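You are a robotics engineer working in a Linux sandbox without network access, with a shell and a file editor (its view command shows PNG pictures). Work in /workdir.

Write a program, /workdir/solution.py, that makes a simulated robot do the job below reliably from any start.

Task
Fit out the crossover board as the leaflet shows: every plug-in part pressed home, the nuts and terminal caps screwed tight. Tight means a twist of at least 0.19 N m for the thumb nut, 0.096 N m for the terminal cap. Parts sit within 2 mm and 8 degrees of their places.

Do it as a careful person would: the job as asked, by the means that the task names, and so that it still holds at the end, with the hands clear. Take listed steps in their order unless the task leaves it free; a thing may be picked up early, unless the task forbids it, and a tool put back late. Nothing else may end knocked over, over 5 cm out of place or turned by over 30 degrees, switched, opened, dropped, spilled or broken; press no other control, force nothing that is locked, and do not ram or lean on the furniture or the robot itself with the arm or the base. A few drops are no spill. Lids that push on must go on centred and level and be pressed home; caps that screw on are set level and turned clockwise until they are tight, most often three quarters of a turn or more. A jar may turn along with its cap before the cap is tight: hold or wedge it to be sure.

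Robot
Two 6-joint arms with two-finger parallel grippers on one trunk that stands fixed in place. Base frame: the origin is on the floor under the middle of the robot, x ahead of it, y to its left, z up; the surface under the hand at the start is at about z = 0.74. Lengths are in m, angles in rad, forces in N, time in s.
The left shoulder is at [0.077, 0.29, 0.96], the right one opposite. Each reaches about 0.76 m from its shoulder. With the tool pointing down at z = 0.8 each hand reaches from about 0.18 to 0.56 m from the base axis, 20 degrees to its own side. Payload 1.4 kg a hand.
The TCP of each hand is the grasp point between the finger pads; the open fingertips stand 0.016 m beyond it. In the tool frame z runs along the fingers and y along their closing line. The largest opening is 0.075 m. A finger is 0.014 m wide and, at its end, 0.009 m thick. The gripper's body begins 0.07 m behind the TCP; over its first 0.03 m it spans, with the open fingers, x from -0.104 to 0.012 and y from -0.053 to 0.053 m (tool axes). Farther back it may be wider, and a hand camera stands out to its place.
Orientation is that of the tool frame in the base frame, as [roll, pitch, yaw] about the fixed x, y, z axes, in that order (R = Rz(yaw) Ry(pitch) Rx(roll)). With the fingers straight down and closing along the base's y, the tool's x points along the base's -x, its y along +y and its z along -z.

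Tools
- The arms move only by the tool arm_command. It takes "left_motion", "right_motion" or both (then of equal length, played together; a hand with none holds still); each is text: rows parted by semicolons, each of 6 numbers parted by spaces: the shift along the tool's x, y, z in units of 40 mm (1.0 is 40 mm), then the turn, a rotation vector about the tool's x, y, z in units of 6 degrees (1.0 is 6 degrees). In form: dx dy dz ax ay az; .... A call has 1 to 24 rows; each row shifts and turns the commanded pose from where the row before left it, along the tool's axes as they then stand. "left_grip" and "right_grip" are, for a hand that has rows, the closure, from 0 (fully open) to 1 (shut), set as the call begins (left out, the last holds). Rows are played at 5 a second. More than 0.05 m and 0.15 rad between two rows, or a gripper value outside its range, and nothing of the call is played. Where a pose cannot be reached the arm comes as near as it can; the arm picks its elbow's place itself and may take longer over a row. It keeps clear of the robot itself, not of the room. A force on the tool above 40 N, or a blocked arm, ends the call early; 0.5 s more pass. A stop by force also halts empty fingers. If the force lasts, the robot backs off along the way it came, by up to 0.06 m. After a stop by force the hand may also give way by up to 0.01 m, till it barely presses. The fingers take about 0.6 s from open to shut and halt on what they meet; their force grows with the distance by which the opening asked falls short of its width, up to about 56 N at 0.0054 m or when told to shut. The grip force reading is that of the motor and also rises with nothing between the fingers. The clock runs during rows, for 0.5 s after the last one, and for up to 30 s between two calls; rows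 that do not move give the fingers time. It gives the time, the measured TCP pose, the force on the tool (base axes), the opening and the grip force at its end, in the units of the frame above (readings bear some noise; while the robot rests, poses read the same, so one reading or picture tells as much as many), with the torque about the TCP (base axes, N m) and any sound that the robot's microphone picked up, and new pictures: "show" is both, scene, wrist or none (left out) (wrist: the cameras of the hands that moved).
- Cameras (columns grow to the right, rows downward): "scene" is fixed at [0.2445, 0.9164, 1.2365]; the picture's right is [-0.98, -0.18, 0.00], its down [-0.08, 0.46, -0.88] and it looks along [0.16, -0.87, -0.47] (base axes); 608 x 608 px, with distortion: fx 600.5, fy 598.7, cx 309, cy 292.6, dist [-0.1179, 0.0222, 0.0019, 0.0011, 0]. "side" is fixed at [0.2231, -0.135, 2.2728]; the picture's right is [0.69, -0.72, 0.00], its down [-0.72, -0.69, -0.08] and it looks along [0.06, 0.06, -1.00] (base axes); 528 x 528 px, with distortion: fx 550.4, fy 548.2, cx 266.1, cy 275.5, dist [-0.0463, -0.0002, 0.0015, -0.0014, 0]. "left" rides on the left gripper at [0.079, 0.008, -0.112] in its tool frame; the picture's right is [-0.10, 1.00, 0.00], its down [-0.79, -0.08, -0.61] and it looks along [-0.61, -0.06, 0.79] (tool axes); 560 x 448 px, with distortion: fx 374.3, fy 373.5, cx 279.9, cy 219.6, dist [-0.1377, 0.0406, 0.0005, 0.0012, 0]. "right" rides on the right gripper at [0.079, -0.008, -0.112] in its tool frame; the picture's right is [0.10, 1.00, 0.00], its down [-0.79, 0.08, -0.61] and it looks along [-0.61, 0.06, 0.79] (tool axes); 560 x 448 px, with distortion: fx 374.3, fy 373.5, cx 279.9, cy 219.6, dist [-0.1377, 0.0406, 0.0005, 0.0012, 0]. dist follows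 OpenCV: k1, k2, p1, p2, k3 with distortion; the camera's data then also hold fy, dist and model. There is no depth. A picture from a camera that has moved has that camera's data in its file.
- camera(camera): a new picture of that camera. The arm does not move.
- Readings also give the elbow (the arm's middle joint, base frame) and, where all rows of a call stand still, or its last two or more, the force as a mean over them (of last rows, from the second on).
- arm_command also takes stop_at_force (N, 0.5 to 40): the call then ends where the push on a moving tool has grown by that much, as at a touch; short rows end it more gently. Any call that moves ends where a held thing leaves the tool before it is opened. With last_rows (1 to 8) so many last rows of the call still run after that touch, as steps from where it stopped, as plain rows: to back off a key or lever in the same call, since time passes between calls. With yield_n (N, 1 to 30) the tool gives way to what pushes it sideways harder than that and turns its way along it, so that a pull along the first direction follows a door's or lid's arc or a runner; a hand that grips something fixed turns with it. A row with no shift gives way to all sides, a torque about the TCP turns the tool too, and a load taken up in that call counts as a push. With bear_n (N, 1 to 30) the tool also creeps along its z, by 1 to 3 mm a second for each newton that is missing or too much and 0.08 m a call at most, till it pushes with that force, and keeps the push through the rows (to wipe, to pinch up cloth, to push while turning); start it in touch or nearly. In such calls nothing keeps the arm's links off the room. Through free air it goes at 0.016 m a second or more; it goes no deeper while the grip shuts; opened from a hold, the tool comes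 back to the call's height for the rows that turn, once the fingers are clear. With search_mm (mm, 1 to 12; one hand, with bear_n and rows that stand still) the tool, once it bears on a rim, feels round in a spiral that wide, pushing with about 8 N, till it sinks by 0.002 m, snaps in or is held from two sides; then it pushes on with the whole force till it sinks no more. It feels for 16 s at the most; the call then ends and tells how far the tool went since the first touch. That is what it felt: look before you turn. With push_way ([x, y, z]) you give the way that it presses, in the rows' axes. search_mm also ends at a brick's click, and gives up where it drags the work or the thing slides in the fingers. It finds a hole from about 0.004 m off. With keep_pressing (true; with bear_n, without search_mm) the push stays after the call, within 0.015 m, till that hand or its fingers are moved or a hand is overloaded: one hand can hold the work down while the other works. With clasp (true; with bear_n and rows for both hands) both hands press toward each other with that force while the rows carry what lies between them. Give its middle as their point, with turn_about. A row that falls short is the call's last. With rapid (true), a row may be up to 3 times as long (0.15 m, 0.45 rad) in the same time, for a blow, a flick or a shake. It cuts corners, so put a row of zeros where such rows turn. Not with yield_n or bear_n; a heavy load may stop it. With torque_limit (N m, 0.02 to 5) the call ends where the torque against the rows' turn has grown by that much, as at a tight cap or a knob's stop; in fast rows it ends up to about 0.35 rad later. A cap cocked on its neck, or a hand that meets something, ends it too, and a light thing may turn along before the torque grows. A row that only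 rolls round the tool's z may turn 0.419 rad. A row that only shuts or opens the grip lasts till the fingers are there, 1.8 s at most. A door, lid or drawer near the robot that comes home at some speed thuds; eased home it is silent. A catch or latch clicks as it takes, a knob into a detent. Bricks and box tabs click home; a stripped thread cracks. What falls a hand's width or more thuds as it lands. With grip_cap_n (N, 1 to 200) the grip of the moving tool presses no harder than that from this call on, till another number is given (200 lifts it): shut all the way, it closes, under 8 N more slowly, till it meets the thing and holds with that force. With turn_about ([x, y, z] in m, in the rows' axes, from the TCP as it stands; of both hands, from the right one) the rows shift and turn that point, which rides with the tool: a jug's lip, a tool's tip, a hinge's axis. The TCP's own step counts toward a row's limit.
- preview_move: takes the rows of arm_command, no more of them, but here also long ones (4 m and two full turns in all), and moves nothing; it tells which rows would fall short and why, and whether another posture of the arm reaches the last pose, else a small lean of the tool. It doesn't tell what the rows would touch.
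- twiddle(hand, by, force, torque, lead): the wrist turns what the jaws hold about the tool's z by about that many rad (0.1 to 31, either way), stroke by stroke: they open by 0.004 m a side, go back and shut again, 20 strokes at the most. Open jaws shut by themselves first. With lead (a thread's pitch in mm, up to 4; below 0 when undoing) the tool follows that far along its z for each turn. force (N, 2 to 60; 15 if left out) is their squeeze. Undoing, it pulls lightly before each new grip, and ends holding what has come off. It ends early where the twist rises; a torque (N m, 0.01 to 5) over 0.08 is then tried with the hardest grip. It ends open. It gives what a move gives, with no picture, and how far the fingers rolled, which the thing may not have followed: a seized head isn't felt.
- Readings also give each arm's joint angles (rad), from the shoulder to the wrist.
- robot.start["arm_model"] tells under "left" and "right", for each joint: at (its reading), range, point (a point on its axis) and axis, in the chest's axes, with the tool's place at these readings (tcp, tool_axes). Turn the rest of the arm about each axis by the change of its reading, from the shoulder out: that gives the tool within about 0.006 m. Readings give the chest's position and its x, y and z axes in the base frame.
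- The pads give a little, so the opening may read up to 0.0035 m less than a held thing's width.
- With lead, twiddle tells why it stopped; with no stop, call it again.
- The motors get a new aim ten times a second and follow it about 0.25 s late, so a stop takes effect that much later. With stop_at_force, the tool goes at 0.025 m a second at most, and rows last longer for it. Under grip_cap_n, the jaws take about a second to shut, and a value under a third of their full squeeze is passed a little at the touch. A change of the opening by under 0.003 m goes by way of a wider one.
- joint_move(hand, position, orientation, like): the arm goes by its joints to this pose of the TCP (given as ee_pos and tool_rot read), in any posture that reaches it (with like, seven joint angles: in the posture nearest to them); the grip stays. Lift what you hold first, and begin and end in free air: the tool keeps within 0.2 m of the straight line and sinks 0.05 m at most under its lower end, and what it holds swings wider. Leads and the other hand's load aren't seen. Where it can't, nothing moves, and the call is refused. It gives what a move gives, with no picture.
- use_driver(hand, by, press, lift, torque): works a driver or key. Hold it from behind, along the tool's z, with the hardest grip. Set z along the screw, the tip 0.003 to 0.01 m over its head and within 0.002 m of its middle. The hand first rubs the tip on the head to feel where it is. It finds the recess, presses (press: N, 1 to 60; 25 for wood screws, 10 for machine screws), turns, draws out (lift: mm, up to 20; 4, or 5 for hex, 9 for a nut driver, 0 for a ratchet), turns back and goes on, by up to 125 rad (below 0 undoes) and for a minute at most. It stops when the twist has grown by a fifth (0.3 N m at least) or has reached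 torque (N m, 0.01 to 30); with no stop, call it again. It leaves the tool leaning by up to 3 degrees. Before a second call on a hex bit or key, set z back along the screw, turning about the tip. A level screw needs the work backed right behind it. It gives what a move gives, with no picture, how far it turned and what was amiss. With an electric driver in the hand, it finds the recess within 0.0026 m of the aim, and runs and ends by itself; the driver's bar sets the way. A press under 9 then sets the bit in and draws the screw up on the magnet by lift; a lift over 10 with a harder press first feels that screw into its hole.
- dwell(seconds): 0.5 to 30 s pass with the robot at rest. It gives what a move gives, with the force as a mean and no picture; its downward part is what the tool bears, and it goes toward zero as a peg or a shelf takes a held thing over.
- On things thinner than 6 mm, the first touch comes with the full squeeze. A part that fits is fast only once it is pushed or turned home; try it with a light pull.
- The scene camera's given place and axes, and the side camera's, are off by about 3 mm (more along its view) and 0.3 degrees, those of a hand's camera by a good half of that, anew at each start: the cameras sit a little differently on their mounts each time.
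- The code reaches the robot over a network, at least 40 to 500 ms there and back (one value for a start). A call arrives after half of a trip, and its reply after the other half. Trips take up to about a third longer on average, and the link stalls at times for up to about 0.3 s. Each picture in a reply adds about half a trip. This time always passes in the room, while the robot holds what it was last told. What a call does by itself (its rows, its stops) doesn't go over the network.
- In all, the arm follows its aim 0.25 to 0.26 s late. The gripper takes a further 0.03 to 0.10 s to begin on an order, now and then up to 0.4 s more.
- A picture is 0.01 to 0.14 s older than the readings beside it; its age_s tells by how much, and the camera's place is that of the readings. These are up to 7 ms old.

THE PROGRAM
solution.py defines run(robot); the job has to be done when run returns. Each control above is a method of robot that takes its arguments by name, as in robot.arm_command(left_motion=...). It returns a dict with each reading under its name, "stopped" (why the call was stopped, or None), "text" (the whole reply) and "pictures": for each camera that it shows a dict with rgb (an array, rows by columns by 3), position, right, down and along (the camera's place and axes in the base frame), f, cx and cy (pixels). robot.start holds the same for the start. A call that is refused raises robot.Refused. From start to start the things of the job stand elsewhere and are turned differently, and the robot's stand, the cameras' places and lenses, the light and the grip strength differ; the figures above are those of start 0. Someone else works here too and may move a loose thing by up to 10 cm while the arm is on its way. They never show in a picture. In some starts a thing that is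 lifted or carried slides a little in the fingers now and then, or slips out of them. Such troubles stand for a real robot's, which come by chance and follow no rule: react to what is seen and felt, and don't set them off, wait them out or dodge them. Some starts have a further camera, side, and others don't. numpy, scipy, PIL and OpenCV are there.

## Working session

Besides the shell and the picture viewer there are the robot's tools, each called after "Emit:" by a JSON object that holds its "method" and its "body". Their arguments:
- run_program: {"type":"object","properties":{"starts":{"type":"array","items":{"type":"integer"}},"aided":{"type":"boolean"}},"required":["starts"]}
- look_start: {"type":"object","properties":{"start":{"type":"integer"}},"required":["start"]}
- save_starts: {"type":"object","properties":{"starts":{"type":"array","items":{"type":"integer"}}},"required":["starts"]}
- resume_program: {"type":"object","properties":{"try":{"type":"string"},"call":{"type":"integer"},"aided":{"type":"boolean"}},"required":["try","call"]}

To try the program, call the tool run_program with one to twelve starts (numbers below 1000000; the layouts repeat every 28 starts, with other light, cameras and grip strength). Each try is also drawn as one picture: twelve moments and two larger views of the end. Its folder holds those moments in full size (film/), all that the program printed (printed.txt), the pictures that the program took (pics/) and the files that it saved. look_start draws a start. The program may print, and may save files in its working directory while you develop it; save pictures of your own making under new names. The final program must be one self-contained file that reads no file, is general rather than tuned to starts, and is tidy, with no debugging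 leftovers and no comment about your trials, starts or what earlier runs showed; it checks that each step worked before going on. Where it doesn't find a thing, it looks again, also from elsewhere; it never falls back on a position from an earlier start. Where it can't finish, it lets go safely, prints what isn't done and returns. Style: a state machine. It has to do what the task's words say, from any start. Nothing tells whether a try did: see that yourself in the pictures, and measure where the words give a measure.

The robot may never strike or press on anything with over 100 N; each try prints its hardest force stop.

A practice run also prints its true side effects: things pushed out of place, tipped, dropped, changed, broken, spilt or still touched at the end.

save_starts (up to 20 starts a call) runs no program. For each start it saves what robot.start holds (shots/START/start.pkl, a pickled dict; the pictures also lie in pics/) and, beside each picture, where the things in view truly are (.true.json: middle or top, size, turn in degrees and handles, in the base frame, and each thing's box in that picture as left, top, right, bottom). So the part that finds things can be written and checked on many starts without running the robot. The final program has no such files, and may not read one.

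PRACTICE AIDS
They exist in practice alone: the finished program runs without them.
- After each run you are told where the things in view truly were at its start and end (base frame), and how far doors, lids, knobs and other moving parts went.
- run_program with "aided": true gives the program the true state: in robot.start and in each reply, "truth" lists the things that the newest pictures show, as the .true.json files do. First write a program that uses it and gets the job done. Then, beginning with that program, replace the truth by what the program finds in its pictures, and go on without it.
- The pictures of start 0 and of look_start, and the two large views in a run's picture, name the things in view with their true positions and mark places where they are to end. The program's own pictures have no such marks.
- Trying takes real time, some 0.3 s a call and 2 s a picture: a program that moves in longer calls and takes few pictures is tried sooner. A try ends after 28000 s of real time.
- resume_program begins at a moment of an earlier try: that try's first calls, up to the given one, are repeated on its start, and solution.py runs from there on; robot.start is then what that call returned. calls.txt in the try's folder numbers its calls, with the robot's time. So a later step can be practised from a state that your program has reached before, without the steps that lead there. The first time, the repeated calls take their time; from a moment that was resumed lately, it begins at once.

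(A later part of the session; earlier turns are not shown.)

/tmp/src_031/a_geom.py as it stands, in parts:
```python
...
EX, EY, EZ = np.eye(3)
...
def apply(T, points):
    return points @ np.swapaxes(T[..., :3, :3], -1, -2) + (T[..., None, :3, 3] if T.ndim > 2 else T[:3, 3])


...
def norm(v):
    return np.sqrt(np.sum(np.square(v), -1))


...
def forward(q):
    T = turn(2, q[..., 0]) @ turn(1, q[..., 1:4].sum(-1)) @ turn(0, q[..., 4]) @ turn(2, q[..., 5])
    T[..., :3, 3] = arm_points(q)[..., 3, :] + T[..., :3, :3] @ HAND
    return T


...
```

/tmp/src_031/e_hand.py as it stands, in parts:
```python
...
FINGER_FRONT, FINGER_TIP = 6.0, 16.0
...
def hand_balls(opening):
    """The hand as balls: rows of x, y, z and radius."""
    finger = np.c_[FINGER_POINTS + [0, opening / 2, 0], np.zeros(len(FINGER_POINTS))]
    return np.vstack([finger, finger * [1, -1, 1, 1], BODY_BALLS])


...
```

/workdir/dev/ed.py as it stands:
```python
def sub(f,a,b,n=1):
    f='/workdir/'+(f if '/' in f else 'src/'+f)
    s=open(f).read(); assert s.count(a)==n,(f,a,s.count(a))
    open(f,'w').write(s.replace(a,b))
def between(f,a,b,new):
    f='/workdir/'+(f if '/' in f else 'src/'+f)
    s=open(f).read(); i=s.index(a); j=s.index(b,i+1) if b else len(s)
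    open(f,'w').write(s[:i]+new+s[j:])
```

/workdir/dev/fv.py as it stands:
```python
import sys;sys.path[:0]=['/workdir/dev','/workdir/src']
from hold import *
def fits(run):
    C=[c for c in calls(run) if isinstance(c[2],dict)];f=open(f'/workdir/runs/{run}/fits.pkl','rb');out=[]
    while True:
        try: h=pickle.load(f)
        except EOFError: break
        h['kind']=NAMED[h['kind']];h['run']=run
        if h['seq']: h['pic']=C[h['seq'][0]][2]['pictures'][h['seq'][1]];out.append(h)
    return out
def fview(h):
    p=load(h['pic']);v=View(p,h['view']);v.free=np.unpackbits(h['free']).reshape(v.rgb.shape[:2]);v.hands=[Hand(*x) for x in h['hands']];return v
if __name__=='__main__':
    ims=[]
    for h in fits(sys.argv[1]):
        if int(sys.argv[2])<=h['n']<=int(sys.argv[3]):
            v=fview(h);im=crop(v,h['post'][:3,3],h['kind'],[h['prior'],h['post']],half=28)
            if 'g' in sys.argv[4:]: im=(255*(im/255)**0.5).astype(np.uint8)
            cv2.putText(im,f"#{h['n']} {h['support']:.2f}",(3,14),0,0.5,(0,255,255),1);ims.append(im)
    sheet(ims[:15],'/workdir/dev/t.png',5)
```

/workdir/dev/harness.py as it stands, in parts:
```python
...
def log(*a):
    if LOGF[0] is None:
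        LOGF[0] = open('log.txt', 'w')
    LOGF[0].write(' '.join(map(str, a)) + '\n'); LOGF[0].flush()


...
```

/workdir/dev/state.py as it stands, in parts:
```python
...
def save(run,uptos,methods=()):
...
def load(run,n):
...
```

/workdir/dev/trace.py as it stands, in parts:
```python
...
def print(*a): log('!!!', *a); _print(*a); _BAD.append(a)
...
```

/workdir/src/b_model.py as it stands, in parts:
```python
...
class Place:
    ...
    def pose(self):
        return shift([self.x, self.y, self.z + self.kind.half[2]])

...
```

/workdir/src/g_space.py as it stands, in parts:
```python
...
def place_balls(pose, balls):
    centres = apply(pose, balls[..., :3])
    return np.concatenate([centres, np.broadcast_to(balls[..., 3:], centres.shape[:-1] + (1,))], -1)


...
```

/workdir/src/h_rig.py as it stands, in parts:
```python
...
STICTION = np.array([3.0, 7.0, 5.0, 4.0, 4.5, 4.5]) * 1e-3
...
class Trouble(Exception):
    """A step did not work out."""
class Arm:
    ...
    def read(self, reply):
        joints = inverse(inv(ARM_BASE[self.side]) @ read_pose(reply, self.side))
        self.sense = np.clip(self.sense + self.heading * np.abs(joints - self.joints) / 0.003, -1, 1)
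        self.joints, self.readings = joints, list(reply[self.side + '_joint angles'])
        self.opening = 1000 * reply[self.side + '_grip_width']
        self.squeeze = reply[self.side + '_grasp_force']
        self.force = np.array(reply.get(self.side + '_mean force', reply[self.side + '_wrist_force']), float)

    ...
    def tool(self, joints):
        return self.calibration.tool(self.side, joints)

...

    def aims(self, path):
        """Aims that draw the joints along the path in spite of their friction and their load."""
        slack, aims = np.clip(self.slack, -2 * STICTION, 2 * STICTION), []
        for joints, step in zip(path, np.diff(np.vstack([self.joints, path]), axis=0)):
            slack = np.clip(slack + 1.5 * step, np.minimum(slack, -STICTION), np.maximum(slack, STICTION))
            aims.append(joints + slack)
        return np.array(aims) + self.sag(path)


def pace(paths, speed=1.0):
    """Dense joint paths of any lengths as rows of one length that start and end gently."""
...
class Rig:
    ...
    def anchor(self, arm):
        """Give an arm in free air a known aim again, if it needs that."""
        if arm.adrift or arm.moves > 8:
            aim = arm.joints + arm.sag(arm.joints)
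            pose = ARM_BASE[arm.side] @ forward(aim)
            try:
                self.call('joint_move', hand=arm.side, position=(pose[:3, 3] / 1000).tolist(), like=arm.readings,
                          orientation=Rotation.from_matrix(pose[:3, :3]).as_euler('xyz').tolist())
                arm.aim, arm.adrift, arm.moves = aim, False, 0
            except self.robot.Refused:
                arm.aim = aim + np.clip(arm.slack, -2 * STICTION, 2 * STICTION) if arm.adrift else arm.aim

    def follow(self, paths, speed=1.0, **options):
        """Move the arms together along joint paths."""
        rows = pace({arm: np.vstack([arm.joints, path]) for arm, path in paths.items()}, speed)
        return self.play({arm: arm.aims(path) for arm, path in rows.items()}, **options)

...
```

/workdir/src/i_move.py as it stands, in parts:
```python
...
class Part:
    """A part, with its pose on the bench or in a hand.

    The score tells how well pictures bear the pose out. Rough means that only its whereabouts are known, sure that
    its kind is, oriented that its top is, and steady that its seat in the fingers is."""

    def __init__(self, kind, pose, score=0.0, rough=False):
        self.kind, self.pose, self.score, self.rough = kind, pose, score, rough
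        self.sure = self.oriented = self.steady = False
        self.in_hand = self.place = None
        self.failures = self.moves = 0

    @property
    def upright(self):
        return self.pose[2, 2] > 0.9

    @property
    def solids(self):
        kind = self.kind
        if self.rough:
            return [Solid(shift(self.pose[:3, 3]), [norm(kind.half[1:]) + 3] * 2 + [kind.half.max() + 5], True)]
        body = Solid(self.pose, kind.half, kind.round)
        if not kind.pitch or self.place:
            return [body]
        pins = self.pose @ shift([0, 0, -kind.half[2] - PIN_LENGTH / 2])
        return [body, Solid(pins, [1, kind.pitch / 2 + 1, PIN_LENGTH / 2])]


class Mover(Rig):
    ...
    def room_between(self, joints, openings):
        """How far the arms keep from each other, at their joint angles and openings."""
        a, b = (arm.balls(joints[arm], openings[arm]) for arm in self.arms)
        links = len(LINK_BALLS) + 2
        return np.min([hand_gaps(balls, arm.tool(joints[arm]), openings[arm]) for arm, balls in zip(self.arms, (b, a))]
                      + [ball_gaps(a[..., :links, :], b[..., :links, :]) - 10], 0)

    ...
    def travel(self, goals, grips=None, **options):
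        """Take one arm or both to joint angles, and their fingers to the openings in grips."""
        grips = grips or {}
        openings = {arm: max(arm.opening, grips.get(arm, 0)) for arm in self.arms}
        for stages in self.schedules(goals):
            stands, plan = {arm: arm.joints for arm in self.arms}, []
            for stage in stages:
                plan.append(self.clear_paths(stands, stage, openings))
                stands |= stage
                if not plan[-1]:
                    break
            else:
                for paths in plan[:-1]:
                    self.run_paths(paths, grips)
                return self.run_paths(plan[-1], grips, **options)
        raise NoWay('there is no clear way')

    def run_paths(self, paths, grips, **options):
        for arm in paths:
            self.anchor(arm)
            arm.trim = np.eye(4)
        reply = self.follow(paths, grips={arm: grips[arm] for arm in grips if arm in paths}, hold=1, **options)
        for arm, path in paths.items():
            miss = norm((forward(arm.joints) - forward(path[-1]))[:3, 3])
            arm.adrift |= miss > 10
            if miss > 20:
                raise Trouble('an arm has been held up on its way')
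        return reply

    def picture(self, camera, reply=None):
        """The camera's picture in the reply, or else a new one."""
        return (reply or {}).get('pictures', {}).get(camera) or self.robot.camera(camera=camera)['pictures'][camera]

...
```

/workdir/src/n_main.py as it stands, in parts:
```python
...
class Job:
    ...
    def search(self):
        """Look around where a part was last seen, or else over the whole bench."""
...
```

```bash
cd /workdir; python - <<'E'
import sys;sys.path[:0]=['dev']
from ed import *
sub('i_move.py','''                if not plan[-1]:
                    break''','''                if not plan[-1] or (stage is not stages[-1] and self.room_between(stands, openings) < 20):
                    break''')
between('i_move.py','        for arm, path in paths.items():\n            miss =','    def picture','''        miss = max(norm((forward(arm.joints) - forward(path[-1]))[:3, 3]) for arm, path in paths.items())
        if miss > 20:
            for arm in paths:
                if arm.adrift:
                    self.anchor(arm)
            self.follow({arm: path[np.argmin(norm(path - arm.joints))::-1] for arm, path in paths.items()}, 0.6)
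        for arm in paths:
            arm.moves += np.inf if miss > 10 else 0
        if miss > 20:
            raise Trouble('an arm has been held up on its way')
        return reply

''')
sub('h_rig.py','''        rows = pace({arm: np.vstack([arm.joints, path]) for arm, path in paths.items()}, speed)''','''        rows = pace({arm: np.vstack([arm.joints + arm.overreach, arm.joints, path]) for arm, path in paths.items()}, speed)''')
sub('h_rig.py','''    def aims(self, path):''','''    @property
    def overreach(self):
        """The part of the slack that friction cannot account for."""
        return self.slack - np.clip(self.slack, -2 * STICTION, 2 * STICTION)

    def aims(self, path):''')
sub('h_rig.py','''        slack, aims = np.clip(self.slack, -2 * STICTION, 2 * STICTION), []''','''        slack, aims = self.slack - self.overreach, []''')
sub('h_rig.py','''                arm.aim = aim + np.clip(arm.slack, -2 * STICTION, 2 * STICTION) if arm.adrift else arm.aim''','''                arm.aim = arm.aim - arm.overreach * arm.adrift''')
E
cat > dev/around.py <<'E'
import sys
run=sys.argv[1];b,a=(int(x) for x in (sys.argv[2:4] or (10,4)))
L=open(f'/workdir/runs/{run}/log.txt').read().splitlines();last=-1
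skip=sys.argv[4:] 
for i,l in enumerate(L):
    if l.startswith('!!!') and not any(s in l for s in skip):
        lo=max(i-b,last+1)
        if lo>last+1: print('   ...')
        print('\n'.join(x[:170] for x in L[lo:i+a+1]));last=i+a
print(L[-1])
E
for s in 1 7 10; do echo "=== $s"; python dev/around.py 032_start$s 9 7; done
```

```text
=== 1
   ...
      hold 0.65   [-0.1, -0.1, 0.0, -0.0, 0.0, 0.2] TRUE [0.7, -0.7, 0.8] yaw 0 tilt 91 vs 90
    release left off [53.0, 198.8, -20.9] tool x [-0.66, -0.39, -0.64] z [0.56, 0.31, -0.77]
    laid [108.0, 303.8, -7.9]
#458 t1338 cpu37 LOCATE film capacitor
    measure film capacitor 2 True [108.8, 303.8, -9.9] up [-1.0, -0.0, 0.0] score 1.58  oriented
#460 t1344 cpu37 PICK 
    pick left closing [-0.0, -1.0, 0.0] z [0.98, -0.0, -0.19] at [-12.8, 0.0, -0.5] down -0.98
    refit #462 0.8 [-0.1, 0.3, -1.8, 0.4, 0.1, -0.0]
    settle #467 [-3.6, 0.1, -4.8]
!!! PICK: the fingers have met something
#467 t1358 cpu37 RECOVER 
#469 t1361 cpu37 LOCATE film capacitor
    measure film capacitor 2 True [130.4, 230.6, -7.4] up [-1.0, 0.01, -0.01] score 1.55  oriented
#472 t1367 cpu38 PICK 
    pick left closing [-0.0, -1.0, -0.0] z [0.94, -0.0, -0.33] at [-10.9, 0.0, 0.6] down -0.94
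    refit #473 0.83 [0.4, 0.4, 1.6, 1.3, 0.1, -0.1]
    settle #478 [1.5, -0.2, 2.9]
   ...
      press False [2.6, 0.9, -0.1] z -1.1 TRUE [0.9, -1.9, 10.0] yaw 0 tilt 178 vs 1
    touch #877 aim [-5.0, -3.1, -0.3] got [0.9, -0.3, -0.1] z 0.6 TRUE [1.1, -3.0, 10.2] yaw 0 tilt 179 vs 1
      press False [2.3, 1.4, -0.0] z -1.2 TRUE [1.5, -2.3, 10.1] yaw 0 tilt 179 vs 1
    touch #880 aim [-5.0, -3.0, -0.4] got [0.1, -1.5, -0.4] z 1.3 TRUE [1.3, -2.3, 10.6] yaw 0 tilt 179 vs 1
      press False [1.7, 0.8, -0.5] z -1.2 TRUE [-0.1, -1.0, 10.1] yaw 1 tilt 179 vs 1
    touch #883 aim [-5.0, -2.3, -0.4] got [0.4, 2.2, -0.1] z 0.2 TRUE [0.6, -1.5, 9.7] yaw 0 tilt 178 vs 1
      press False [1.4, 2.8, 0.0] z -1.3 TRUE [0.6, -1.0, 10.2] yaw -0 tilt 179 vs 1
    touch #886 aim [-5.0, -3.4, -0.5] got [0.3, -0.2, -0.6] z 0.4 TRUE [0.5, -0.9, 10.5] yaw 1 tilt 179 vs 1
      press False [1.7, 0.8, -0.5] z -1.3 TRUE [0.9, -1.0, 10.2] yaw 1 tilt 179 vs 1
!!! FIT: the load plug does not go in
#888 t2184 cpu71 RECOVER 
#890 t2188 cpu71 EXAMINE 
    refit #893 0.75 [-0.0, -0.2, -0.1, -0.4, -0.0, 0.0]
      hold 0.74   [-0.0, -0.0, -0.0, -0.1, -0.0, 0.0] TRUE [-2.8, -8.5, 3.6] yaw 0 tilt 115 vs 65
    refit #893 0.66 [-0.0, 0.9, 1.1, -0.4, 0.1, -0.0]
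      top [-1.8, 3.3]
    examined [-0.0, -0.0, -0.0, 179.9, 0.0, 0.0]
end 923 2254.3 74.417051653 340 MB
=== 7
   ...
    refit #343 0.82 [-0.2, 0.3, 0.4, -1.5, -0.1, 0.0]
      hold 0.77   [-0.1, 0.3, 0.4, -0.3, 0.0, 0.0] TRUE [1.4, 0.8, 0.6] yaw -74 tilt 1 vs 1
    hover right learned True trim [1.2, 0.8, -0.1, -0.1, 0.2, 0.2] tool z [0.13, 0.48, -0.87]
    touch #344 aim [0.0, 0.0, 0.0] got [-1.5, -0.6, -0.4] z 5.3 TRUE [1.2, 0.1, 1.1] yaw -74 tilt 0 vs 0
    swing #345 right 97.5 got 97.2 z 29.8 tilt -0.86 op 24.0 
    release right off [-0.8, 1.4, 5.5] tool x [-0.8, 0.34, -0.5] z [0.47, -0.19, -0.86]
    seen thumb  True 1 0.79 0.47 [0.1, 0.2, 0.1] h 5.3 TRUE [-0.4, -0.1, 1.2] yaw 9 tilt 0 vs 0
#348 t894 cpu37 TIGHTEN thumb nut
    settle #358 [-1.7, -0.9, -4.5]
!!! TIGHTEN: the fingers have met something
#358 t909 cpu37 RECOVER 
#360 t912 cpu37 TIGHTEN thumb nut
    seen thumb  True 2 0.81 0.86 [0.0, 0.1, -0.0] h 5.3 TRUE [-0.4, -0.1, 1.2] yaw -88 tilt 0 vs 0
    swing #371 right 105.0 got 104.8 z 29.8 tilt -0.82 op 25.2 
    swing #409 right 105.0 got 74.5 z 25.4 tilt -0.82 op 24.9 stopped
    swing #411 right 30.5 got 98.7 z 25.4 tilt -0.82 op 23.9 stopped
      wrench #411 False 0.4 F 52.8
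end 956 2196.3 90.765591202 341 MB
=== 10
   ...
#84 t190 cpu16 PICK 
    pick right closing [0.97, -0.26, 0.0] z [0.09, 0.34, -0.94] at [-1.2, -4.4, 12.2] down -0.94
    refit #87 0.84 [0.2, 1.8, 0.1, -0.0, -0.0, 0.0]
    took #98 right [44.0, 44.0] 42.5
    refit #99 0.82 [-0.1, -0.1, 0.4, -1.0, 0.1, -0.0]
      hold 0.79   [-0.0, -0.1, 0.1, -0.2, 0.0, -0.0] TRUE [0.1, 0.7, 0.5] yaw -56 tilt 0 vs 2
#99 t213 cpu16 DECIDE 
#99 t213 cpu16 FIT 
    #101 [] stopped in row 15 (right hand): the held thing left the tool; the commanded pose is now the measured one
!!! FIT: a move was stopped in row 15 (right hand): the held thing left the tool; the commanded pose is now the measured one
#101 t217 cpu16 RECOVER 
#102 t219 cpu16 SEARCH medium coil
    stock 9 [('red te', [5.0, -323.0], 2.2), ('medium', [-32.0, -428.0], 2.3), ('black ', [50.0, -289.0], 2.1)]
#112 t239 cpu19 LOCATE medium coil
    measure medium coil 2 True [-31.2, -427.7, -4.1] up [0.0, -0.0, 1.0] score 1.61  oriented
#115 t246 cpu19 PICK 
    pick right closing [1.0, 0.0, 0.0] z [0.0, 0.35, -0.94] at [0.0, -4.5, 12.2] down -0.94
   ...
      hold 0.64   [0.5, 0.1, 0.7, -0.0, -0.0, -0.0] TRUE [0.1, -0.4, 0.6] yaw 0 tilt 46 vs 46
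    refit #585 0.75 [0.5, -0.9, -0.7, 0.8, 0.1, -0.0]
    took #593 right [13.0, 13.0] 11.8
    refit #595 0.75 [0.0, 0.0, 0.1, 0.0, 0.0, 0.0]
      hold 0.75   [0.0, 0.0, 0.1, 0.0, 0.0, 0.0] TRUE [0.9, -1.1, 0.7] yaw 1 tilt 46 vs 46
#595 t1529 cpu42 DECIDE 
#595 t1529 cpu42 FIT 
    refit #598 0.78 [0.5, 0.8, -0.0, -2.3, 0.1, 0.3]
      hold 0.43  UNSTEADY [0.2, 0.2, 0.2, -0.1, -0.0, 0.0] TRUE [-0.9, 1.1, 0.9] yaw -0 tilt 1 vs 0
!!! FIT: the box capacitor has moved in the fingers
#598 t1535 cpu42 RECOVER 
#599 t1536 cpu42 EXAMINE 
    refit #601 0.66 [0.3, 0.3, 0.2, -1.8, 0.1, 0.2]
      hold 0.65   [-0.2, 0.1, 0.3, -0.1, 0.0, -0.1] TRUE [-0.6, 0.8, 1.6] yaw -1 tilt 38 vs 39
    refit #601 0.77 [0.2, -0.1, -0.1, -0.7, 0.2, -0.1]
    refit #601 0.68 [-0.0, 0.2, -0.0, 0.0, 0.1, -0.1]
      hold 0.68   [-0.0, 0.0, 0.0, 0.0, 0.0, -0.0] TRUE [-0.6, 0.8, 1.7] yaw -0 tilt 38 vs 38
   ...
      hold 0.72   [0.1, 0.1, 0.1, -0.0, 0.0, 0.0] TRUE [0.3, -0.4, 1.2] yaw -1 tilt 64 vs 65
    refit #762 0.7 [-0.6, -0.2, -0.7, -0.5, -0.2, 0.3]
    took #774 right [12.0, 12.0] 11.0
    refit #776 0.68 [-0.2, 0.4, -0.1, -1.4, -0.1, -0.1]
      hold 0.59   [-0.1, 0.1, 0.1, -0.2, -0.0, -0.0] TRUE [-0.6, -0.2, 1.4] yaw -1 tilt 64 vs 65
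#776 t1856 cpu65 DECIDE 
#776 t1856 cpu65 FIT 
    refit #779 0.82 [0.7, 0.6, 0.4, -2.6, 0.4, 0.1]
      hold 0.61 MOVED UNSTEADY [0.7, 0.6, 0.4, -2.6, 0.4, 0.1] TRUE [-1.3, -1.5, 0.9] yaw 0 tilt 1 vs 3
!!! FIT: the power resistor has moved in the fingers
#779 t1862 cpu65 RECOVER 
#780 t1864 cpu65 EXAMINE 
    refit #782 0.74 [-0.2, -1.7, -0.6, 1.6, 0.4, -0.3]
      hold 0.56 MOVED UNSTEADY [-0.2, -1.7, -0.6, 1.6, 0.4, -0.3] TRUE [1.0, -0.5, 1.7] yaw -1 tilt 50 vs 48
    refit #782 0.75 [0.4, 0.2, 0.9, 2.0, -0.1, 0.3]
    refit #782 0.68 [0.0, -1.0, -0.3, -0.5, 0.4, -0.2]
      hold 0.66   [0.1, -0.1, -0.2, -0.2, -0.0, 0.0] TRUE [0.9, -0.0, 1.1] yaw 0 tilt 50 vs 50
end 910 2108.7 80.21367047 340 MB
```

```bash
cd /workdir; grep -n "LOCATE load" -A32 runs/032_start1/log.txt | cut -c1-170 | head -48; grep -h "settle" runs/032_start*/log.txt | wc -l;  grep -h "settle" runs/032_start*/log.txt | awk '{print $3,$4,$5}' | tr '\n' ' '; echo; python - <<'E'
import re,glob,numpy as np
z=[]
for f in glob.glob('/workdir/runs/03[12]_*/log.txt'):
    t=open(f).read()
    for m in re.finditer(r"touch #\d+ aim .* z (-?[\d.]+) .*\n(?:.*heard.*\n)*      press (\w+)",t): z.append((float(m[1]),m[2]=='True'))
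z=np.array(z);print(np.sort(z[z[:,1]==1,0]));print(np.sort(z[z[:,1]==0,0]))
E
```

```text
539:#821 t2040 cpu65 LOCATE load plug
540-    measure load plug 2 True [92.0, 444.6, -8.0] up [-1.0, 0.01, 0.01] score 1.11 rough oriented
541-    measure load plug 3 True [92.2, 444.2, -9.3] up [-1.0, -0.01, -0.0] score 1.08  oriented
542-#825 t2050 cpu67 PICK 
543-    pick left closing [0.0, 1.0, 0.0] z [0.98, -0.0, 0.19] at [-12.5, 0.0, -8.6] down -0.98
544-    refit #826 0.7 [-0.3, -0.4, 2.1, 0.0, -0.1, 0.0]
545-    took #836 left [36.0, 36.0] 34.7
546-    refit #837 0.61 [-0.4, -0.0, 0.1, 0.1, 2.0, 0.1]
547-      hold 0.43  UNSTEADY [-0.3, 0.0, 0.3, 0.0, 0.1, 0.0] TRUE [-4.3, -0.6, 1.8] yaw -0 tilt 90 vs 90
548-#837 t2072 cpu68 EXAMINE 
549-    refit #840 0.72 [-4.3, -0.0, 3.9, 0.1, 0.9, 0.1]
550-      hold 0.51 MOVED UNSTEADY [-4.3, -0.0, 3.9, 0.1, 0.9, 0.1] TRUE [-6.7, 0.3, 4.1] yaw -1 tilt 122 vs 123
551-    refit #840 0.68 [1.1, -0.7, 1.8, 0.2, 0.3, -0.1]
552-    refit #840 0.75 [-0.3, -0.2, -0.7, 0.0, -0.2, -0.0]
553-      hold 0.72   [0.2, -0.0, -0.2, 0.0, -0.1, 0.0] TRUE [-7.5, 1.5, 5.5] yaw -1 tilt 122 vs 123
554-      top [-1.8, -2.0]
555-    refit #843 0.57 [-0.2, 0.0, -0.2, -0.0, -0.3, -0.0]
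556-      hold 0.58   [-0.0, 0.0, 0.0, -0.0, -0.1, -0.0] TRUE [2.7, -1.0, 9.0] yaw -0 tilt 159 vs 160
557-    refit #843 0.69 [-2.1, 4.1, -7.8, 0.0, -1.8, 0.1]
558-      top [-2.0, -1.0]
559-    refit #845 0.72 [4.4, -0.0, -4.5, 0.2, -3.8, 0.2]
560-      hold 0.49 MOVED UNSTEADY [4.4, -0.0, -4.5, 0.2, -3.8, 0.2] TRUE [-4.8, 1.7, 3.7] yaw -0 tilt 92 vs 91
561-    refit #845 0.6 [0.5, -0.7, -2.9, 0.1, -2.6, -0.6]
562-    refit #845 0.6 [0.5, -0.1, -1.1, 0.0, 0.0, 0.0]
563-      hold 0.58   [0.7, -0.0, -0.8, 0.0, 0.0, 0.0] TRUE [-1.7, 4.1, 4.5] yaw -0 tilt 92 vs 89
564-      top [-1.4, -1.4]
565-    examined [2.7, -0.0, -2.8, -179.5, -0.6, -8.3]
566-#845 t2088 cpu69 DECIDE 
567-    pass closing [1.0, 0.0, 0.0] z [0.0, -0.42, -0.91] at [0.0, 3.1, 16.1]
568-    refit #850 0.74 [-2.9, -0.0, -2.3, 0.0, -3.0, -0.0]
569-      hold 0.54 MOVED UNSTEADY [-2.9, -0.0, -2.3, 0.0, -3.0, -0.0] TRUE [-7.7, -3.2, 8.0] yaw 0 tilt 117 vs 66
570-    refit #850 0.7 [-3.1, -1.1, 1.5, 0.1, -0.5, -0.1]
571-    took #859 right [18.0, 18.0] 16.8
64
[1.0, -0.6, 1.2] [1.5, -0.1, 2.1] [-0.6, 0.3, -2.3] [1.5, 1.1, 0.7] [0.2, 0.7, 1.8] [-0.4, -2.0, -0.8] [-0.7, -1.5, 0.2] [-3.6, 0.1, -4.8] [1.5, -0.2, 2.9] [-0.1, -0.0, 2.4] [-1.7, -1.0, -0.5] [1.6, -0.1, 0.0] [0.4, -0.0, 2.5] [-0.5, -1.1, -1.6] [0.8, 1.7, 2.1] [0.6, -1.1, 2.6] [0.7, -0.0, 1.4] [-0.6, -1.0, -1.2] [0.9, -0.9, 2.1] [-1.3, 0.9, 0.2] [1.5, -0.3, 0.8] [-0.3, 0.6, 1.9] [-0.7, -0.8, -1.4] [-0.1, -1.1, -1.1] [0.8, 0.0, 1.9] [1.0, 1.7, 2.1] [-0.1, 0.6, 2.2] [-1.6, -0.0, -0.5] [-0.9, -0.5, -1.8] [0.8, 0.4, 2.0] [-1.5, -0.4, -1.2] [1.3, -0.3, 2.3] [-1.4, -1.2, -1.3] [0.1, 0.9, 2.0] [0.6, -0.5, 1.7] [2.2, -0.5, 3.5] [0.7, -0.7, 1.8] [0.6, -1.1, 2.1] [-0.1, 1.0, 1.3] [-0.5, 0.7, 1.4] [0.2, -0.9, -1.3] [-1.7, -0.0, -2.3] [0.8, 0.8, 1.5] [-1.8, 0.4, -3.0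] [1.1, 0.2, 1.5] [1.6, -0.5, 2.4] [0.6, 0.5, 1.4] [1.6, 0.0, 2.0] [-1.5, -0.2, -0.5] [-1.2, -0.4, -1.1] [1.7, -0.7, 2.2] [-1.3, 0.9, -0.9] [1.0, -0.5, 1.4] [-1.7, -0.9, -4.5] [-0.3, -0.2, 2.5] [0.7, -0.0, 2.1] [0.8, -0.2, 2.4] [1.1, -0.1, 1.3] [0.9, 2.4, 1.5] [-2.2, 1.3, -3.7] [0.3, 1.9, 1.7] [2.5, -0.7, 1.6] [0.3, -0.2, 1.5] [-1.6, -0.5, -0.7] 
[4.1 4.2 4.5 4.7 4.9 5.1 5.1 5.2 5.2 5.3 5.3 5.4 5.4 5.5 5.6 5.6 5.7 5.7
 5.7 5.8 5.8 5.8 5.8 5.8 5.9 5.9 5.9 5.9 6.  6.  6.  6.  6.1 6.1 6.1 6.1
 6.1 6.2 6.2 6.2 6.2 6.2 6.2 6.3 6.3 6.4 6.4 6.4 6.4 6.5 6.5 6.5 6.6 6.6
 6.6 6.6 6.6 6.7 6.7 6.7 6.8 6.8 6.8 6.8 6.9 6.9 6.9 6.9 7.  7.  7.  7.
 7.1 7.2 7.2 7.2 7.2 7.3 7.3 7.4 7.5 7.6 7.6 7.6 7.8]
[-0.5  0.1  0.2  0.3  0.3  0.4  0.5  0.6  0.7  0.7  1.   1.   1.1  1.2
  1.3  1.4  2.7  2.9  3.   3.   4.7  4.8  4.9  5.3  5.3  5.3  5.4  5.5
  5.6  5.6  5.6  5.7  5.7  5.7  5.8  5.8  6.   6.   6.   6.3  6.4  6.5
  6.6  6.7  7.   7.   7.   7.3  7.3  7.4  7.4  7.7  7.7  7.8  7.8  7.8
  7.8  9.   9.   9.1  9.2  9.2  9.2  9.2  9.2  9.3  9.3  9.4  9.4  9.4
  9.4  9.5  9.5  9.6  9.6  9.6  9.6  9.7  9.7  9.8  9.8  9.8  9.8  9.9
  9.9  9.9  9.9  9.9 10. ]
```

```bash
cd /workdir; cat > dev/t108.py <<'E'
import sys;sys.path[:0]=['/workdir/dev','/workdir/src']
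import state,numpy as np
from n_main import *
np.set_printoptions(precision=1,suppress=True,linewidth=200)
run,a,b=sys.argv[1],int(sys.argv[2]),int(sys.argv[3])
state.save(run,list(range(a,b+1)))
for n in range(a,b+1):
    try: m=state.load(run,n)
    except FileNotFoundError: continue
    arm=min(m.arms,key=lambda a:a.pose[2,3])
    print(n,arm.side,'tip',apply(arm.pose,FINGER_TIP*EZ),'aimtip',apply(arm.tool(arm.aim)@arm.trim,FINGER_TIP*EZ),'slack',arm.slack*1e3,'F',arm.force,'op',round(arm.opening),'moves',arm.moves,'low',place_balls(arm.pose,hand_balls(arm.opening))[:,2].min().round(1),'J',arm.joints*57.3)
E
python dev/t108.py 032_start1 461 467 | grep -v saved; python dev/t108.py 032_start7 349 358 | grep -v saved
```

```text
PICK: the fingers have met something
461 left tip [ 84.17 315.55  72.35] aimtip [104.36 306.79  23.26] slack [-64.48  97.04   9.61 -91.84 -53.8  420.02] F [3.6 0.9 0.2] op 45 moves 9 low 67.4 J [ 5.05 53.74 56.62 63.62 10.97 38.17]
462 left tip [104.5  309.1   26.37] aimtip [111.05 299.42  -0.44] slack [-13.95  67.06 -20.84 -47.79  10.36  -4.82] F [ 3.9 -0.1 -0.1] op 45 moves 10 low 24.9 J [ 1.49 58.29 58.41 57.53  7.86 62.36]
463 left tip [112.1  302.18   3.22] aimtip [109.63 299.85   2.21] slack [-2.27 -7.81 19.03 -8.51 -0.05 -1.57] F [-0.7  0.1  0.1] op 45 moves 11 low 1.6 J [ 0.78 61.55 57.52 54.61  8.21 62.14]
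464 left tip [109.84 301.79  -0.27] aimtip [110.82 300.02   6.46] slack [ -1.24 -13.2   -2.29   9.21  -0.    -0.33] F [ 5.3  0.1 -0.2] op 45 moves 12 low -1.8 J [ 0.72 61.54 58.36 54.05  8.16 62.07]
465 left tip [108.21 301.94   0.88] aimtip [110.57 299.86   5.48] slack [ -2.32  -1.53 -16.05  11.93  -1.14  -2.36] F [-0.5 -0.4 -0.7] op 45 moves 13 low -0.5 J [ 0.77 61.41 58.33 54.58  8.22 62.17]
466 left tip [108.32 301.75   0.79] aimtip [111.36 299.86   7.42] slack [ -1.77   1.83 -31.05  25.57  -0.62  -1.69] F [-0.7  0.5 -0.3] op 45 moves 14 low -0.6 J [ 0.74 61.38 58.41 54.48  8.19 62.13]
467 left tip [113.23 301.67   8.59] aimtip [111.36 299.86   7.42] slack [-1.28 -2.84  9.9  -3.27 -0.16 -2.03] F [-5.2  0.2  0.7] op 45 moves 14 low 7.0 J [ 0.71 61.65 56.06 56.13  8.17 62.15]
TIGHTEN: the fingers have met something
349 right tip [ 36.01 -48.03  58.1 ] aimtip [ 52.51 -79.86  67.11] slack [ -261.27   -38.71    66.64   -40.49  -977.45 -1940.47] F [-0.4  0.   0.6] op 32 moves 1 low 54.6 J [34.87 58.19 53.   50.76 25.64 54.47]
350 right tip [ 49.62 -78.84  63.08] aimtip [ 55.47 -61.56  42.19] slack [ 28.67  74.61 -54.96 -38.8    6.42  30.28] F [1.8 1.5 0.5] op 40 moves 2 low 59.0 J [ 20.11  55.8   57.87  47.68 -29.9  -56.2 ]
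351 right tip [ 54.78 -64.67  43.97] aimtip [ 55.28 -60.75  43.64] slack [ 5.69  5.11 -8.82 -2.83  4.91  7.89] F [-3.  -1.3 -0.3] op 40 moves 3 low 39.8 J [ 21.52  59.27  55.98  45.   -29.79 -54.82]
352 right tip [ 55.06 -63.43  44.61] aimtip [ 55.12 -61.98  43.09] slack [  0.47  -4.26  16.26 -20.41  -0.02   3.49] F [-4. -2.  0.] op 40 moves 4 low 40.4 J [ 21.64  59.48  55.36  45.43 -29.74 -54.83]
353 right tip [ 54.65 -63.91  42.57] aimtip [ 56.4  -53.65  28.15] slack [ 18.69  47.62 -34.99 -19.58  12.97  22.19] F [ 2.8  1.1 -0.2] op 40 moves 5 low 38.4 J [ 21.54  59.39  56.    44.84 -29.78 -54.8 ]
354 right tip [ 56.94 -56.33  30.72] aimtip [ 55.19 -52.64  30.16] slack [ 7.16 -3.97  8.93 -9.33  5.65  5.04] F [-0.8 -0.7  1.2] op 40 moves 6 low 26.5 J [ 22.35  61.58  54.59  43.56 -29.31 -53.65]
355 right tip [ 56.7  -54.82  30.79] aimtip [ 53.79 -53.03  29.7 ] slack [  4.69 -10.42  23.29 -14.43   5.1    3.31] F [1.3 0.1 0.7] op 40 moves 7 low 26.5 J [ 22.51  61.52  54.71  43.33 -29.28 -53.53]
356 right tip [ 52.93 -55.18  26.24] aimtip [ 54.97 -53.97  30.35] slack [ -1.23   3.82 -22.68  15.96  -0.4   -1.35] F [ 7.1  2.2 -0.1] op 40 moves 8 low 22.1 J [ 22.66  61.18  56.25  42.52 -29.16 -53.59]
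357 right tip [ 53.2  -55.43  25.82] aimtip [ 56.1  -53.89  33.33] slack [ -1.42   5.24 -39.42  31.73  -1.95  -3.38] F [-0.7 -0.4 -0.7] op 40 moves 9 low 21.7 J [ 22.63  61.24  56.22  42.47 -29.09 -53.52]
358 right tip [ 56.7  -54.38  34.73] aimtip [ 56.1  -53.89  33.33] slack [ 0.23  4.42 -2.62  1.81 -2.08 -2.53] F [-2.5 -0.5 -0.4] op 40 moves 9 low 30.5 J [ 22.54  61.29  54.11  44.18 -29.08 -53.57]
```

```bash
cd /workdir; python dev/fv.py 032_start1 826 895; sed -n 572,582p runs/032_start1/log.txt | cut -c1-150
```

```text
    refit #861 0.71 [0.0, -0.1, -0.3, -1.2, -0.4, -0.2]
      hold 0.63   [0.0, 0.1, -0.2, -0.3, -0.0, -0.0] TRUE [-6.4, -6.0, 5.6] yaw -0 tilt 116 vs 65
#861 t2119 cpu71 DECIDE 
#861 t2119 cpu71 FIT 
    refit #864 0.72 [0.0, -0.2, 0.0, 0.5, -0.1, -0.0]
      hold 0.7   [0.1, -0.1, 0.1, 0.2, -0.0, -0.0] TRUE [0.2, -1.6, 10.5] yaw 0 tilt 178 vs 0
    hover right learned True trim [0.5, 0.1, 0.0, -0.0, -0.0, 0.0] tool z [0.0, 0.42, -0.91]
    touch #865 aim [0.0, 0.0, 0.0] got [3.8, 2.5, 0.0] z 0.4 TRUE [-0.0, -1.3, 9.5] yaw -0 tilt 178 vs 1
    touch #866 aim [-1.8, -1.3, -0.0] got [2.0, 1.9, -0.5] z 0.6 TRUE [0.2, -0.9, 10.3] yaw 0 tilt 178 vs 1
    touch #867 aim [-2.7, -2.3, 0.2] got [1.8, 0.6, 0.2] z 1.2 TRUE [0.0, -1.2, 10.7] yaw -0 tilt 178 vs 1
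      press False [3.1, 2.7, 0.1] z -1.1 TRUE [0.4, -0.1, 10.0] yaw 1 tilt 178 vs 1
```

View /workdir/dev/t.png

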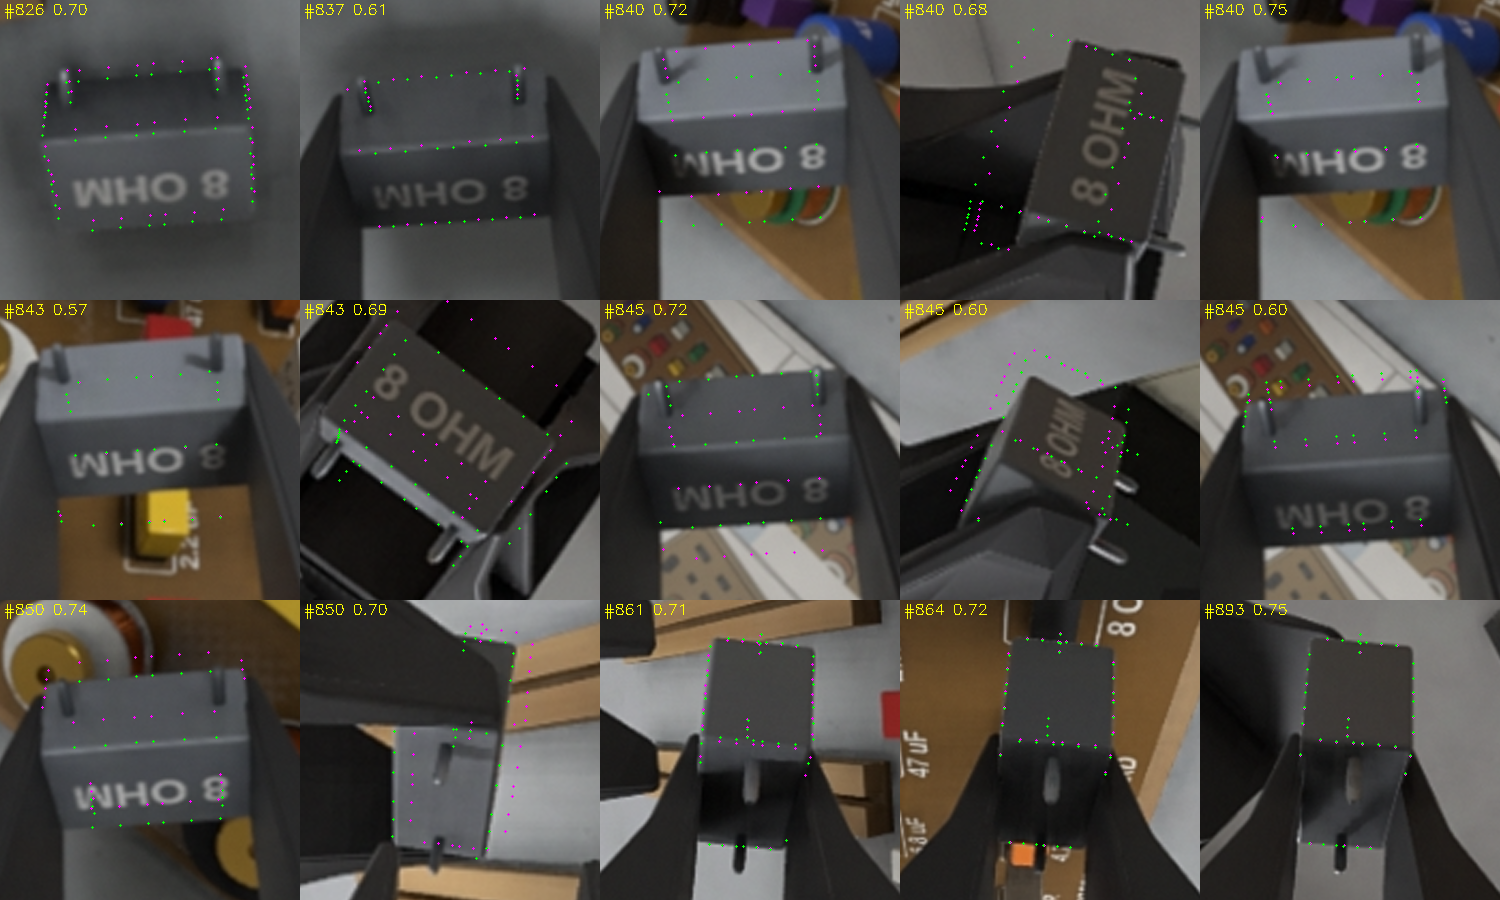

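```bash
cd /workdir; cat > dev/moved.py <<'E'
import re,sys,glob,numpy as np
n=0
for f in sorted(sum((glob.glob(f'/workdir/runs/{r}_*/log.txt') for r in sys.argv[1:]),[])):
    kind='';call=''
    for l in open(f):
        m=re.search(r'measure (\w+ \w+)',l)
        if m: kind=m[1]
        m=re.search(r'refit (#\d+) ([\d.]+)',l)
        if m: call,b=m[1],m[2]
        if ' hold ' in l:
            n+=1
            if 'UNSTEADY' in l: print(f.split('/')[3][2:],call,kind,b,l.strip()[5:140])
print(n)
E
python dev/moved.py 032
```

```text
2_start1 #452 film capacitor 0.74 0.42 MOVED UNSTEADY [0.1, -0.3, 0.5, 3.1, -1.0, -0.7] TRUE [0.3, 0.6, 1.3] yaw -0 tilt 90 vs 89
2_start1 #570 box capacitor 0.73 0.51 MOVED UNSTEADY [0.3, 0.1, 0.4, 0.0, -6.3, -0.1] TRUE [-0.1, 1.8, 2.1] yaw -2 tilt 43 vs 43
2_start1 #761 cement resistor 0.79 0.34 MOVED UNSTEADY [-1.8, 0.1, -0.2, 0.1, 1.7, 0.1] TRUE [-2.0, 0.5, 1.0] yaw -0 tilt 90 vs 91
2_start1 #837 load plug 0.61 0.43  UNSTEADY [-0.3, 0.0, 0.3, 0.0, 0.1, 0.0] TRUE [-4.3, -0.6, 1.8] yaw -0 tilt 90 vs 90
2_start1 #840 load plug 0.72 0.51 MOVED UNSTEADY [-4.3, -0.0, 3.9, 0.1, 0.9, 0.1] TRUE [-6.7, 0.3, 4.1] yaw -1 tilt 122 vs 123
2_start1 #845 load plug 0.72 0.49 MOVED UNSTEADY [4.4, -0.0, -4.5, 0.2, -3.8, 0.2] TRUE [-4.8, 1.7, 3.7] yaw -0 tilt 92 vs 91
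2_start1 #850 load plug 0.74 0.54 MOVED UNSTEADY [-2.9, -0.0, -2.3, 0.0, -3.0, -0.0] TRUE [-7.7, -3.2, 8.0] yaw 0 tilt 117 vs 66
2_start10 #547 film capacitor 0.78 0.61 MOVED UNSTEADY [1.0, 0.1, 0.5, -0.1, 2.2, 0.1] TRUE [-0.0, -0.7, 1.8] yaw -0 tilt 72 vs 73
2_start10 #598 box capacitor 0.78 0.43  UNSTEADY [0.2, 0.2, 0.2, -0.1, -0.0, 0.0] TRUE [-0.9, 1.1, 0.9] yaw -0 tilt 1 vs 0
2_start10 #707 cement resistor 0.83 0.37 MOVED UNSTEADY [2.3, 0.1, 2.5, 0.0, -2.3, -0.1] TRUE [-1.3, -0.3, 2.0] yaw 0 tilt 90 vs 88
2_start10 #730 cement resistor 0.65 0.51 MOVED UNSTEADY [0.2, 0.2, -0.5, -2.8, 0.1, 0.1] TRUE [-1.1, -0.1, 1.4] yaw -1 tilt 35 vs 33
2_start10 #779 power resistor 0.82 0.61 MOVED UNSTEADY [0.7, 0.6, 0.4, -2.6, 0.4, 0.1] TRUE [-1.3, -1.5, 0.9] yaw 0 tilt 1 vs 3
2_start10 #782 power resistor 0.74 0.56 MOVED UNSTEADY [-0.2, -1.7, -0.6, 1.6, 0.4, -0.3] TRUE [1.0, -0.5, 1.7] yaw -1 tilt 50 vs 48
2_start12 #105 small coil 0.8 0.67 MOVED UNSTEADY [0.5, 0.2, -0.5, 1.6, -3.1, -0.0] TRUE [-0.1, 0.9, 1.3] yaw 37 tilt 0 vs 4
2_start12 #110 small coil 0.8 0.67 MOVED UNSTEADY [0.1, 0.0, -1.4, 3.4, -6.2, -0.0] TRUE [1.2, 0.1, -0.7] yaw 37 tilt 4 vs 7
2_start12 #113 small coil 0.59 0.41 MOVED UNSTEADY [1.6, 1.1, 1.6, -0.2, 0.4, 0.0] TRUE [1.0, 3.4, -0.6] yaw 31 tilt 39 vs 36
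2_start12 #116 small coil 0.79 0.66 MOVED UNSTEADY [0.4, 0.0, -1.6, 3.1, -6.0, -0.1] TRUE [0.9, 0.3, -1.1] yaw 37 tilt 3 vs 7
2_start12 #141 thumb nut 0.86 0.21 MOVED UNSTEADY [-0.5, 0.1, -2.7, 1.0, 1.9, -0.0] TRUE [0.3, 1.9, -0.6] yaw 74 tilt 1 vs 2
2_start12 #609 cement resistor 0.75 0.55 MOVED UNSTEADY [-0.4, 0.0, 0.6, 0.0, 3.0, 0.0] TRUE [-0.2, -0.5, 0.6] yaw -0 tilt 90 vs 93
2_start12 #660 power resistor 0.78 0.64 MOVED UNSTEADY [0.8, -0.1, -0.4, -0.0, 3.3, 0.0] TRUE [-1.3, -0.3, 2.2] yaw -0 tilt 1 vs 3
2_start15 #563 box capacitor 0.76 0.34 MOVED UNSTEADY [-0.0, -1.7, 1.9, 11.5, -0.3, 0.1] TRUE [0.2, -0.4, 1.4] yaw 0 tilt 90 vs 90
2_start15 #588 box capacitor 0.77 0.63 MOVED UNSTEADY [0.5, 1.8, -0.4, 2.3, -0.0, 0.3] TRUE [-0.5, -0.4, 1.1] yaw 2 tilt 48 vs 49
2_start15 #661 can capacitor 0.79 0.32 MOVED UNSTEADY [-1.5, 0.9, 1.7, -1.9, -2.6, -0.0] TRUE [-0.2, 0.2, 0.3] yaw 42 tilt 146 vs 146
2_start15 #664 can capacitor 0.68 0.44 MOVED UNSTEADY [1.0, 0.1, 1.8, -0.5, 2.5, -0.0] TRUE [0.5, 0.6, -0.7] yaw 0 tilt 70 vs 69
2_start15 #745 cement resistor 0.76 0.6 MOVED UNSTEADY [0.4, -1.5, -2.5, -6.0, 0.1, 0.3] TRUE [-0.4, 2.0, 1.9] yaw -0 tilt 0 vs 6
2_start4 #885 load plug 0.76 0.42 MOVED UNSTEADY [-0.2, -0.7, 1.0, 3.8, -0.3, -1.0] TRUE [-1.5, 0.8, 2.2] yaw -1 tilt 90 vs 90
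2_start7 #85 large coil 0.7 0.52 MOVED UNSTEADY [0.9, -1.0, 0.1, 0.7, 0.3, -0.0] TRUE [-3.1, -1.1, 0.3] yaw -52 tilt 1 vs 1
2_start7 #546 film capacitor 0.8 0.45 MOVED UNSTEADY [-2.1, 0.0, 0.5, 0.0, 0.8, 0.1] TRUE [-3.9, 1.4, 1.9] yaw -0 tilt 90 vs 90
2_start7 #549 film capacitor 0.8 0.58 MOVED UNSTEADY [-1.3, 0.1, 0.7, 0.0, -0.4, 0.0] TRUE [-0.8, -0.5, 0.7] yaw -0 tilt 130 vs 130
2_start7 #760 cement resistor 0.63 0.43  UNSTEADY [-0.3, -0.0, 0.1, 0.0, -0.1, 0.0] TRUE [-1.5, -0.4, 1.7] yaw 0 tilt 91 vs 90
2_start7 #765 cement resistor 0.69 0.53 MOVED UNSTEADY [-4.7, -0.0, 1.4, 0.0, -2.0, 0.0] TRUE [-1.1, -1.5, -3.6] yaw 1 tilt 63 vs 60
2_start7 #797 power resistor 0.61 0.34 MOVED UNSTEADY [-3.0, -2.0, 1.3, 4.5, -1.4, 2.9] TRUE [8.9, 11.7, -3.0] yaw -46 tilt 89 vs 89
2_start7 #799 power resistor 0.55 0.43  UNSTEADY [-0.0, 0.1, 0.1, 0.0, 0.0, 0.0] TRUE [11.4, 9.4, -2.5] yaw -47 tilt 88 vs 91
467
```

```bash
cd /workdir; grep -n "LOCATE power" -A34 runs/032_start7/log.txt | cut -c1-170 | head -40; python dev/fv.py 032_start7 780 830
```

```text
492:#786 t1871 cpu68 LOCATE power resistor
493-    measure power resistor 2 True [211.7, 315.1, -10.6] up [-1.0, 0.0, -0.0] score 1.53  oriented
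494-#789 t1878 cpu68 PICK 
495-    pick left closing [0.0, 0.58, 0.81] z [0.76, -0.53, 0.38] at [-12.2, 6.5, -8.7] down -0.77
496-    refit #790 0.74 [-0.4, -0.8, 1.7, 0.4, -0.2, -0.1]
497-    took #796 left [12.0, 42.5] 19.2
498-    refit #797 0.61 [-3.0, -2.0, 1.3, 4.5, -1.4, 2.9]
499-      hold 0.34 MOVED UNSTEADY [-3.0, -2.0, 1.3, 4.5, -1.4, 2.9] TRUE [8.9, 11.7, -3.0] yaw -46 tilt 89 vs 89
500-#797 t1897 cpu71 SET_DOWN 
501-    short #799 left 6.2 [-4.0, -4.0, -11.0, -4.0, 1.0, -4.0]
502-    refit #799 0.55 [-1.2, 0.3, -0.3, 0.2, 3.4, 4.1]
503-      hold 0.43  UNSTEADY [-0.0, 0.1, 0.1, 0.0, 0.0, 0.0] TRUE [11.4, 9.4, -2.5] yaw -47 tilt 88 vs 91
504-    release left off [52.6, 152.4, -19.2] tool x [-0.75, 0.03, -0.66] z [0.65, -0.1, -0.75]
505-    laid [107.6, 257.4, -6.2]
506:#803 t1912 cpu77 LOCATE power resistor
507-    measure power resistor 2 True [122.0, 264.2, -12.3] up [-1.0, -0.0, 0.01] score 1.6  oriented
508-#805 t1919 cpu78 PICK 
509-    pick left closing [0.0, 1.0, 0.0] z [0.94, -0.0, 0.33] at [-14.9, 0.0, -14.8] down -0.94
510-    refit #806 0.71 [0.0, 0.2, -0.5, -0.1, -0.1, 0.0]
511-    took #814 left [20.0, 20.0] 18.6
512-    refit #815 0.77 [-1.2, 0.1, 0.9, -0.1, 1.6, -0.1]
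513-      hold 0.64   [-1.2, 0.0, 0.9, -0.0, 0.1, -0.0] TRUE [-2.3, -0.0, 1.9] yaw 0 tilt 90 vs 90
514-#815 t1937 cpu79 DECIDE 
515-    pass closing [-0.0, -1.0, 0.0] z [-0.42, 0.0, -0.91] at [4.8, -0.0, 19.8]
516-    refit #817 0.68 [-1.1, 0.2, 0.1, -0.0, -1.5, 0.0]
517-      hold 0.64   [-0.3, 0.0, 0.2, 0.0, 0.1, 0.0] TRUE [-0.9, 1.8, -0.2] yaw 0 tilt 38 vs 38
518-    refit #817 0.79 [0.1, -0.1, -0.4, -0.1, 0.6, 0.0]
519-    took #824 right [20.0, 20.0] 18.5
520-    refit #826 0.71 [-1.3, 0.1, 0.4, 0.1, -0.1, 0.1]
521-      hold 0.7   [-0.7, 0.1, 0.9, 0.0, -0.0, 0.0] TRUE [-1.2, 2.1, 0.3] yaw -0 tilt 37 vs 37
522-#826 t1954 cpu79 DECIDE 
523-#826 t1954 cpu79 FIT 
524-    refit #829 0.71 [-0.9, 0.2, -0.9, 0.1, -1.0, 0.1]
525-      hold 0.65   [0.0, 0.2, -0.1, 0.0, 0.0, 0.0] TRUE [1.7, 0.4, -0.9] yaw -0 tilt 0 vs 1
526-    hover right learned True trim [-0.3, 0.4, -0.2, -0.1, 0.1, -0.1] tool z [0.43, 0.01, -0.9]
527-    touch #830 aim [0.0, 0.0, 0.0] got [2.0, 0.1, 0.1] z 7.2 TRUE [1.4, 0.1, -0.3] yaw -0 tilt 0 vs 0
528-    #831 ['heard: snap'] 
529-      press True [2.6, 0.2, 0.0] z 0.9 TRUE [2.0, 0.3, 0.1] yaw -0 tilt 0 vs 0
530-    release right off [-1.4, -0.8, 1.5] tool x [-0.91, 0.0, -0.42] z [0.42, -0.0, -0.91]
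531-    seen power  True 1 0.73 0.78 [0.2, -0.6, -0.6] h 0.0 TRUE [-0.6, -1.0, 0.9] yaw -0 tilt 1 vs 0
```

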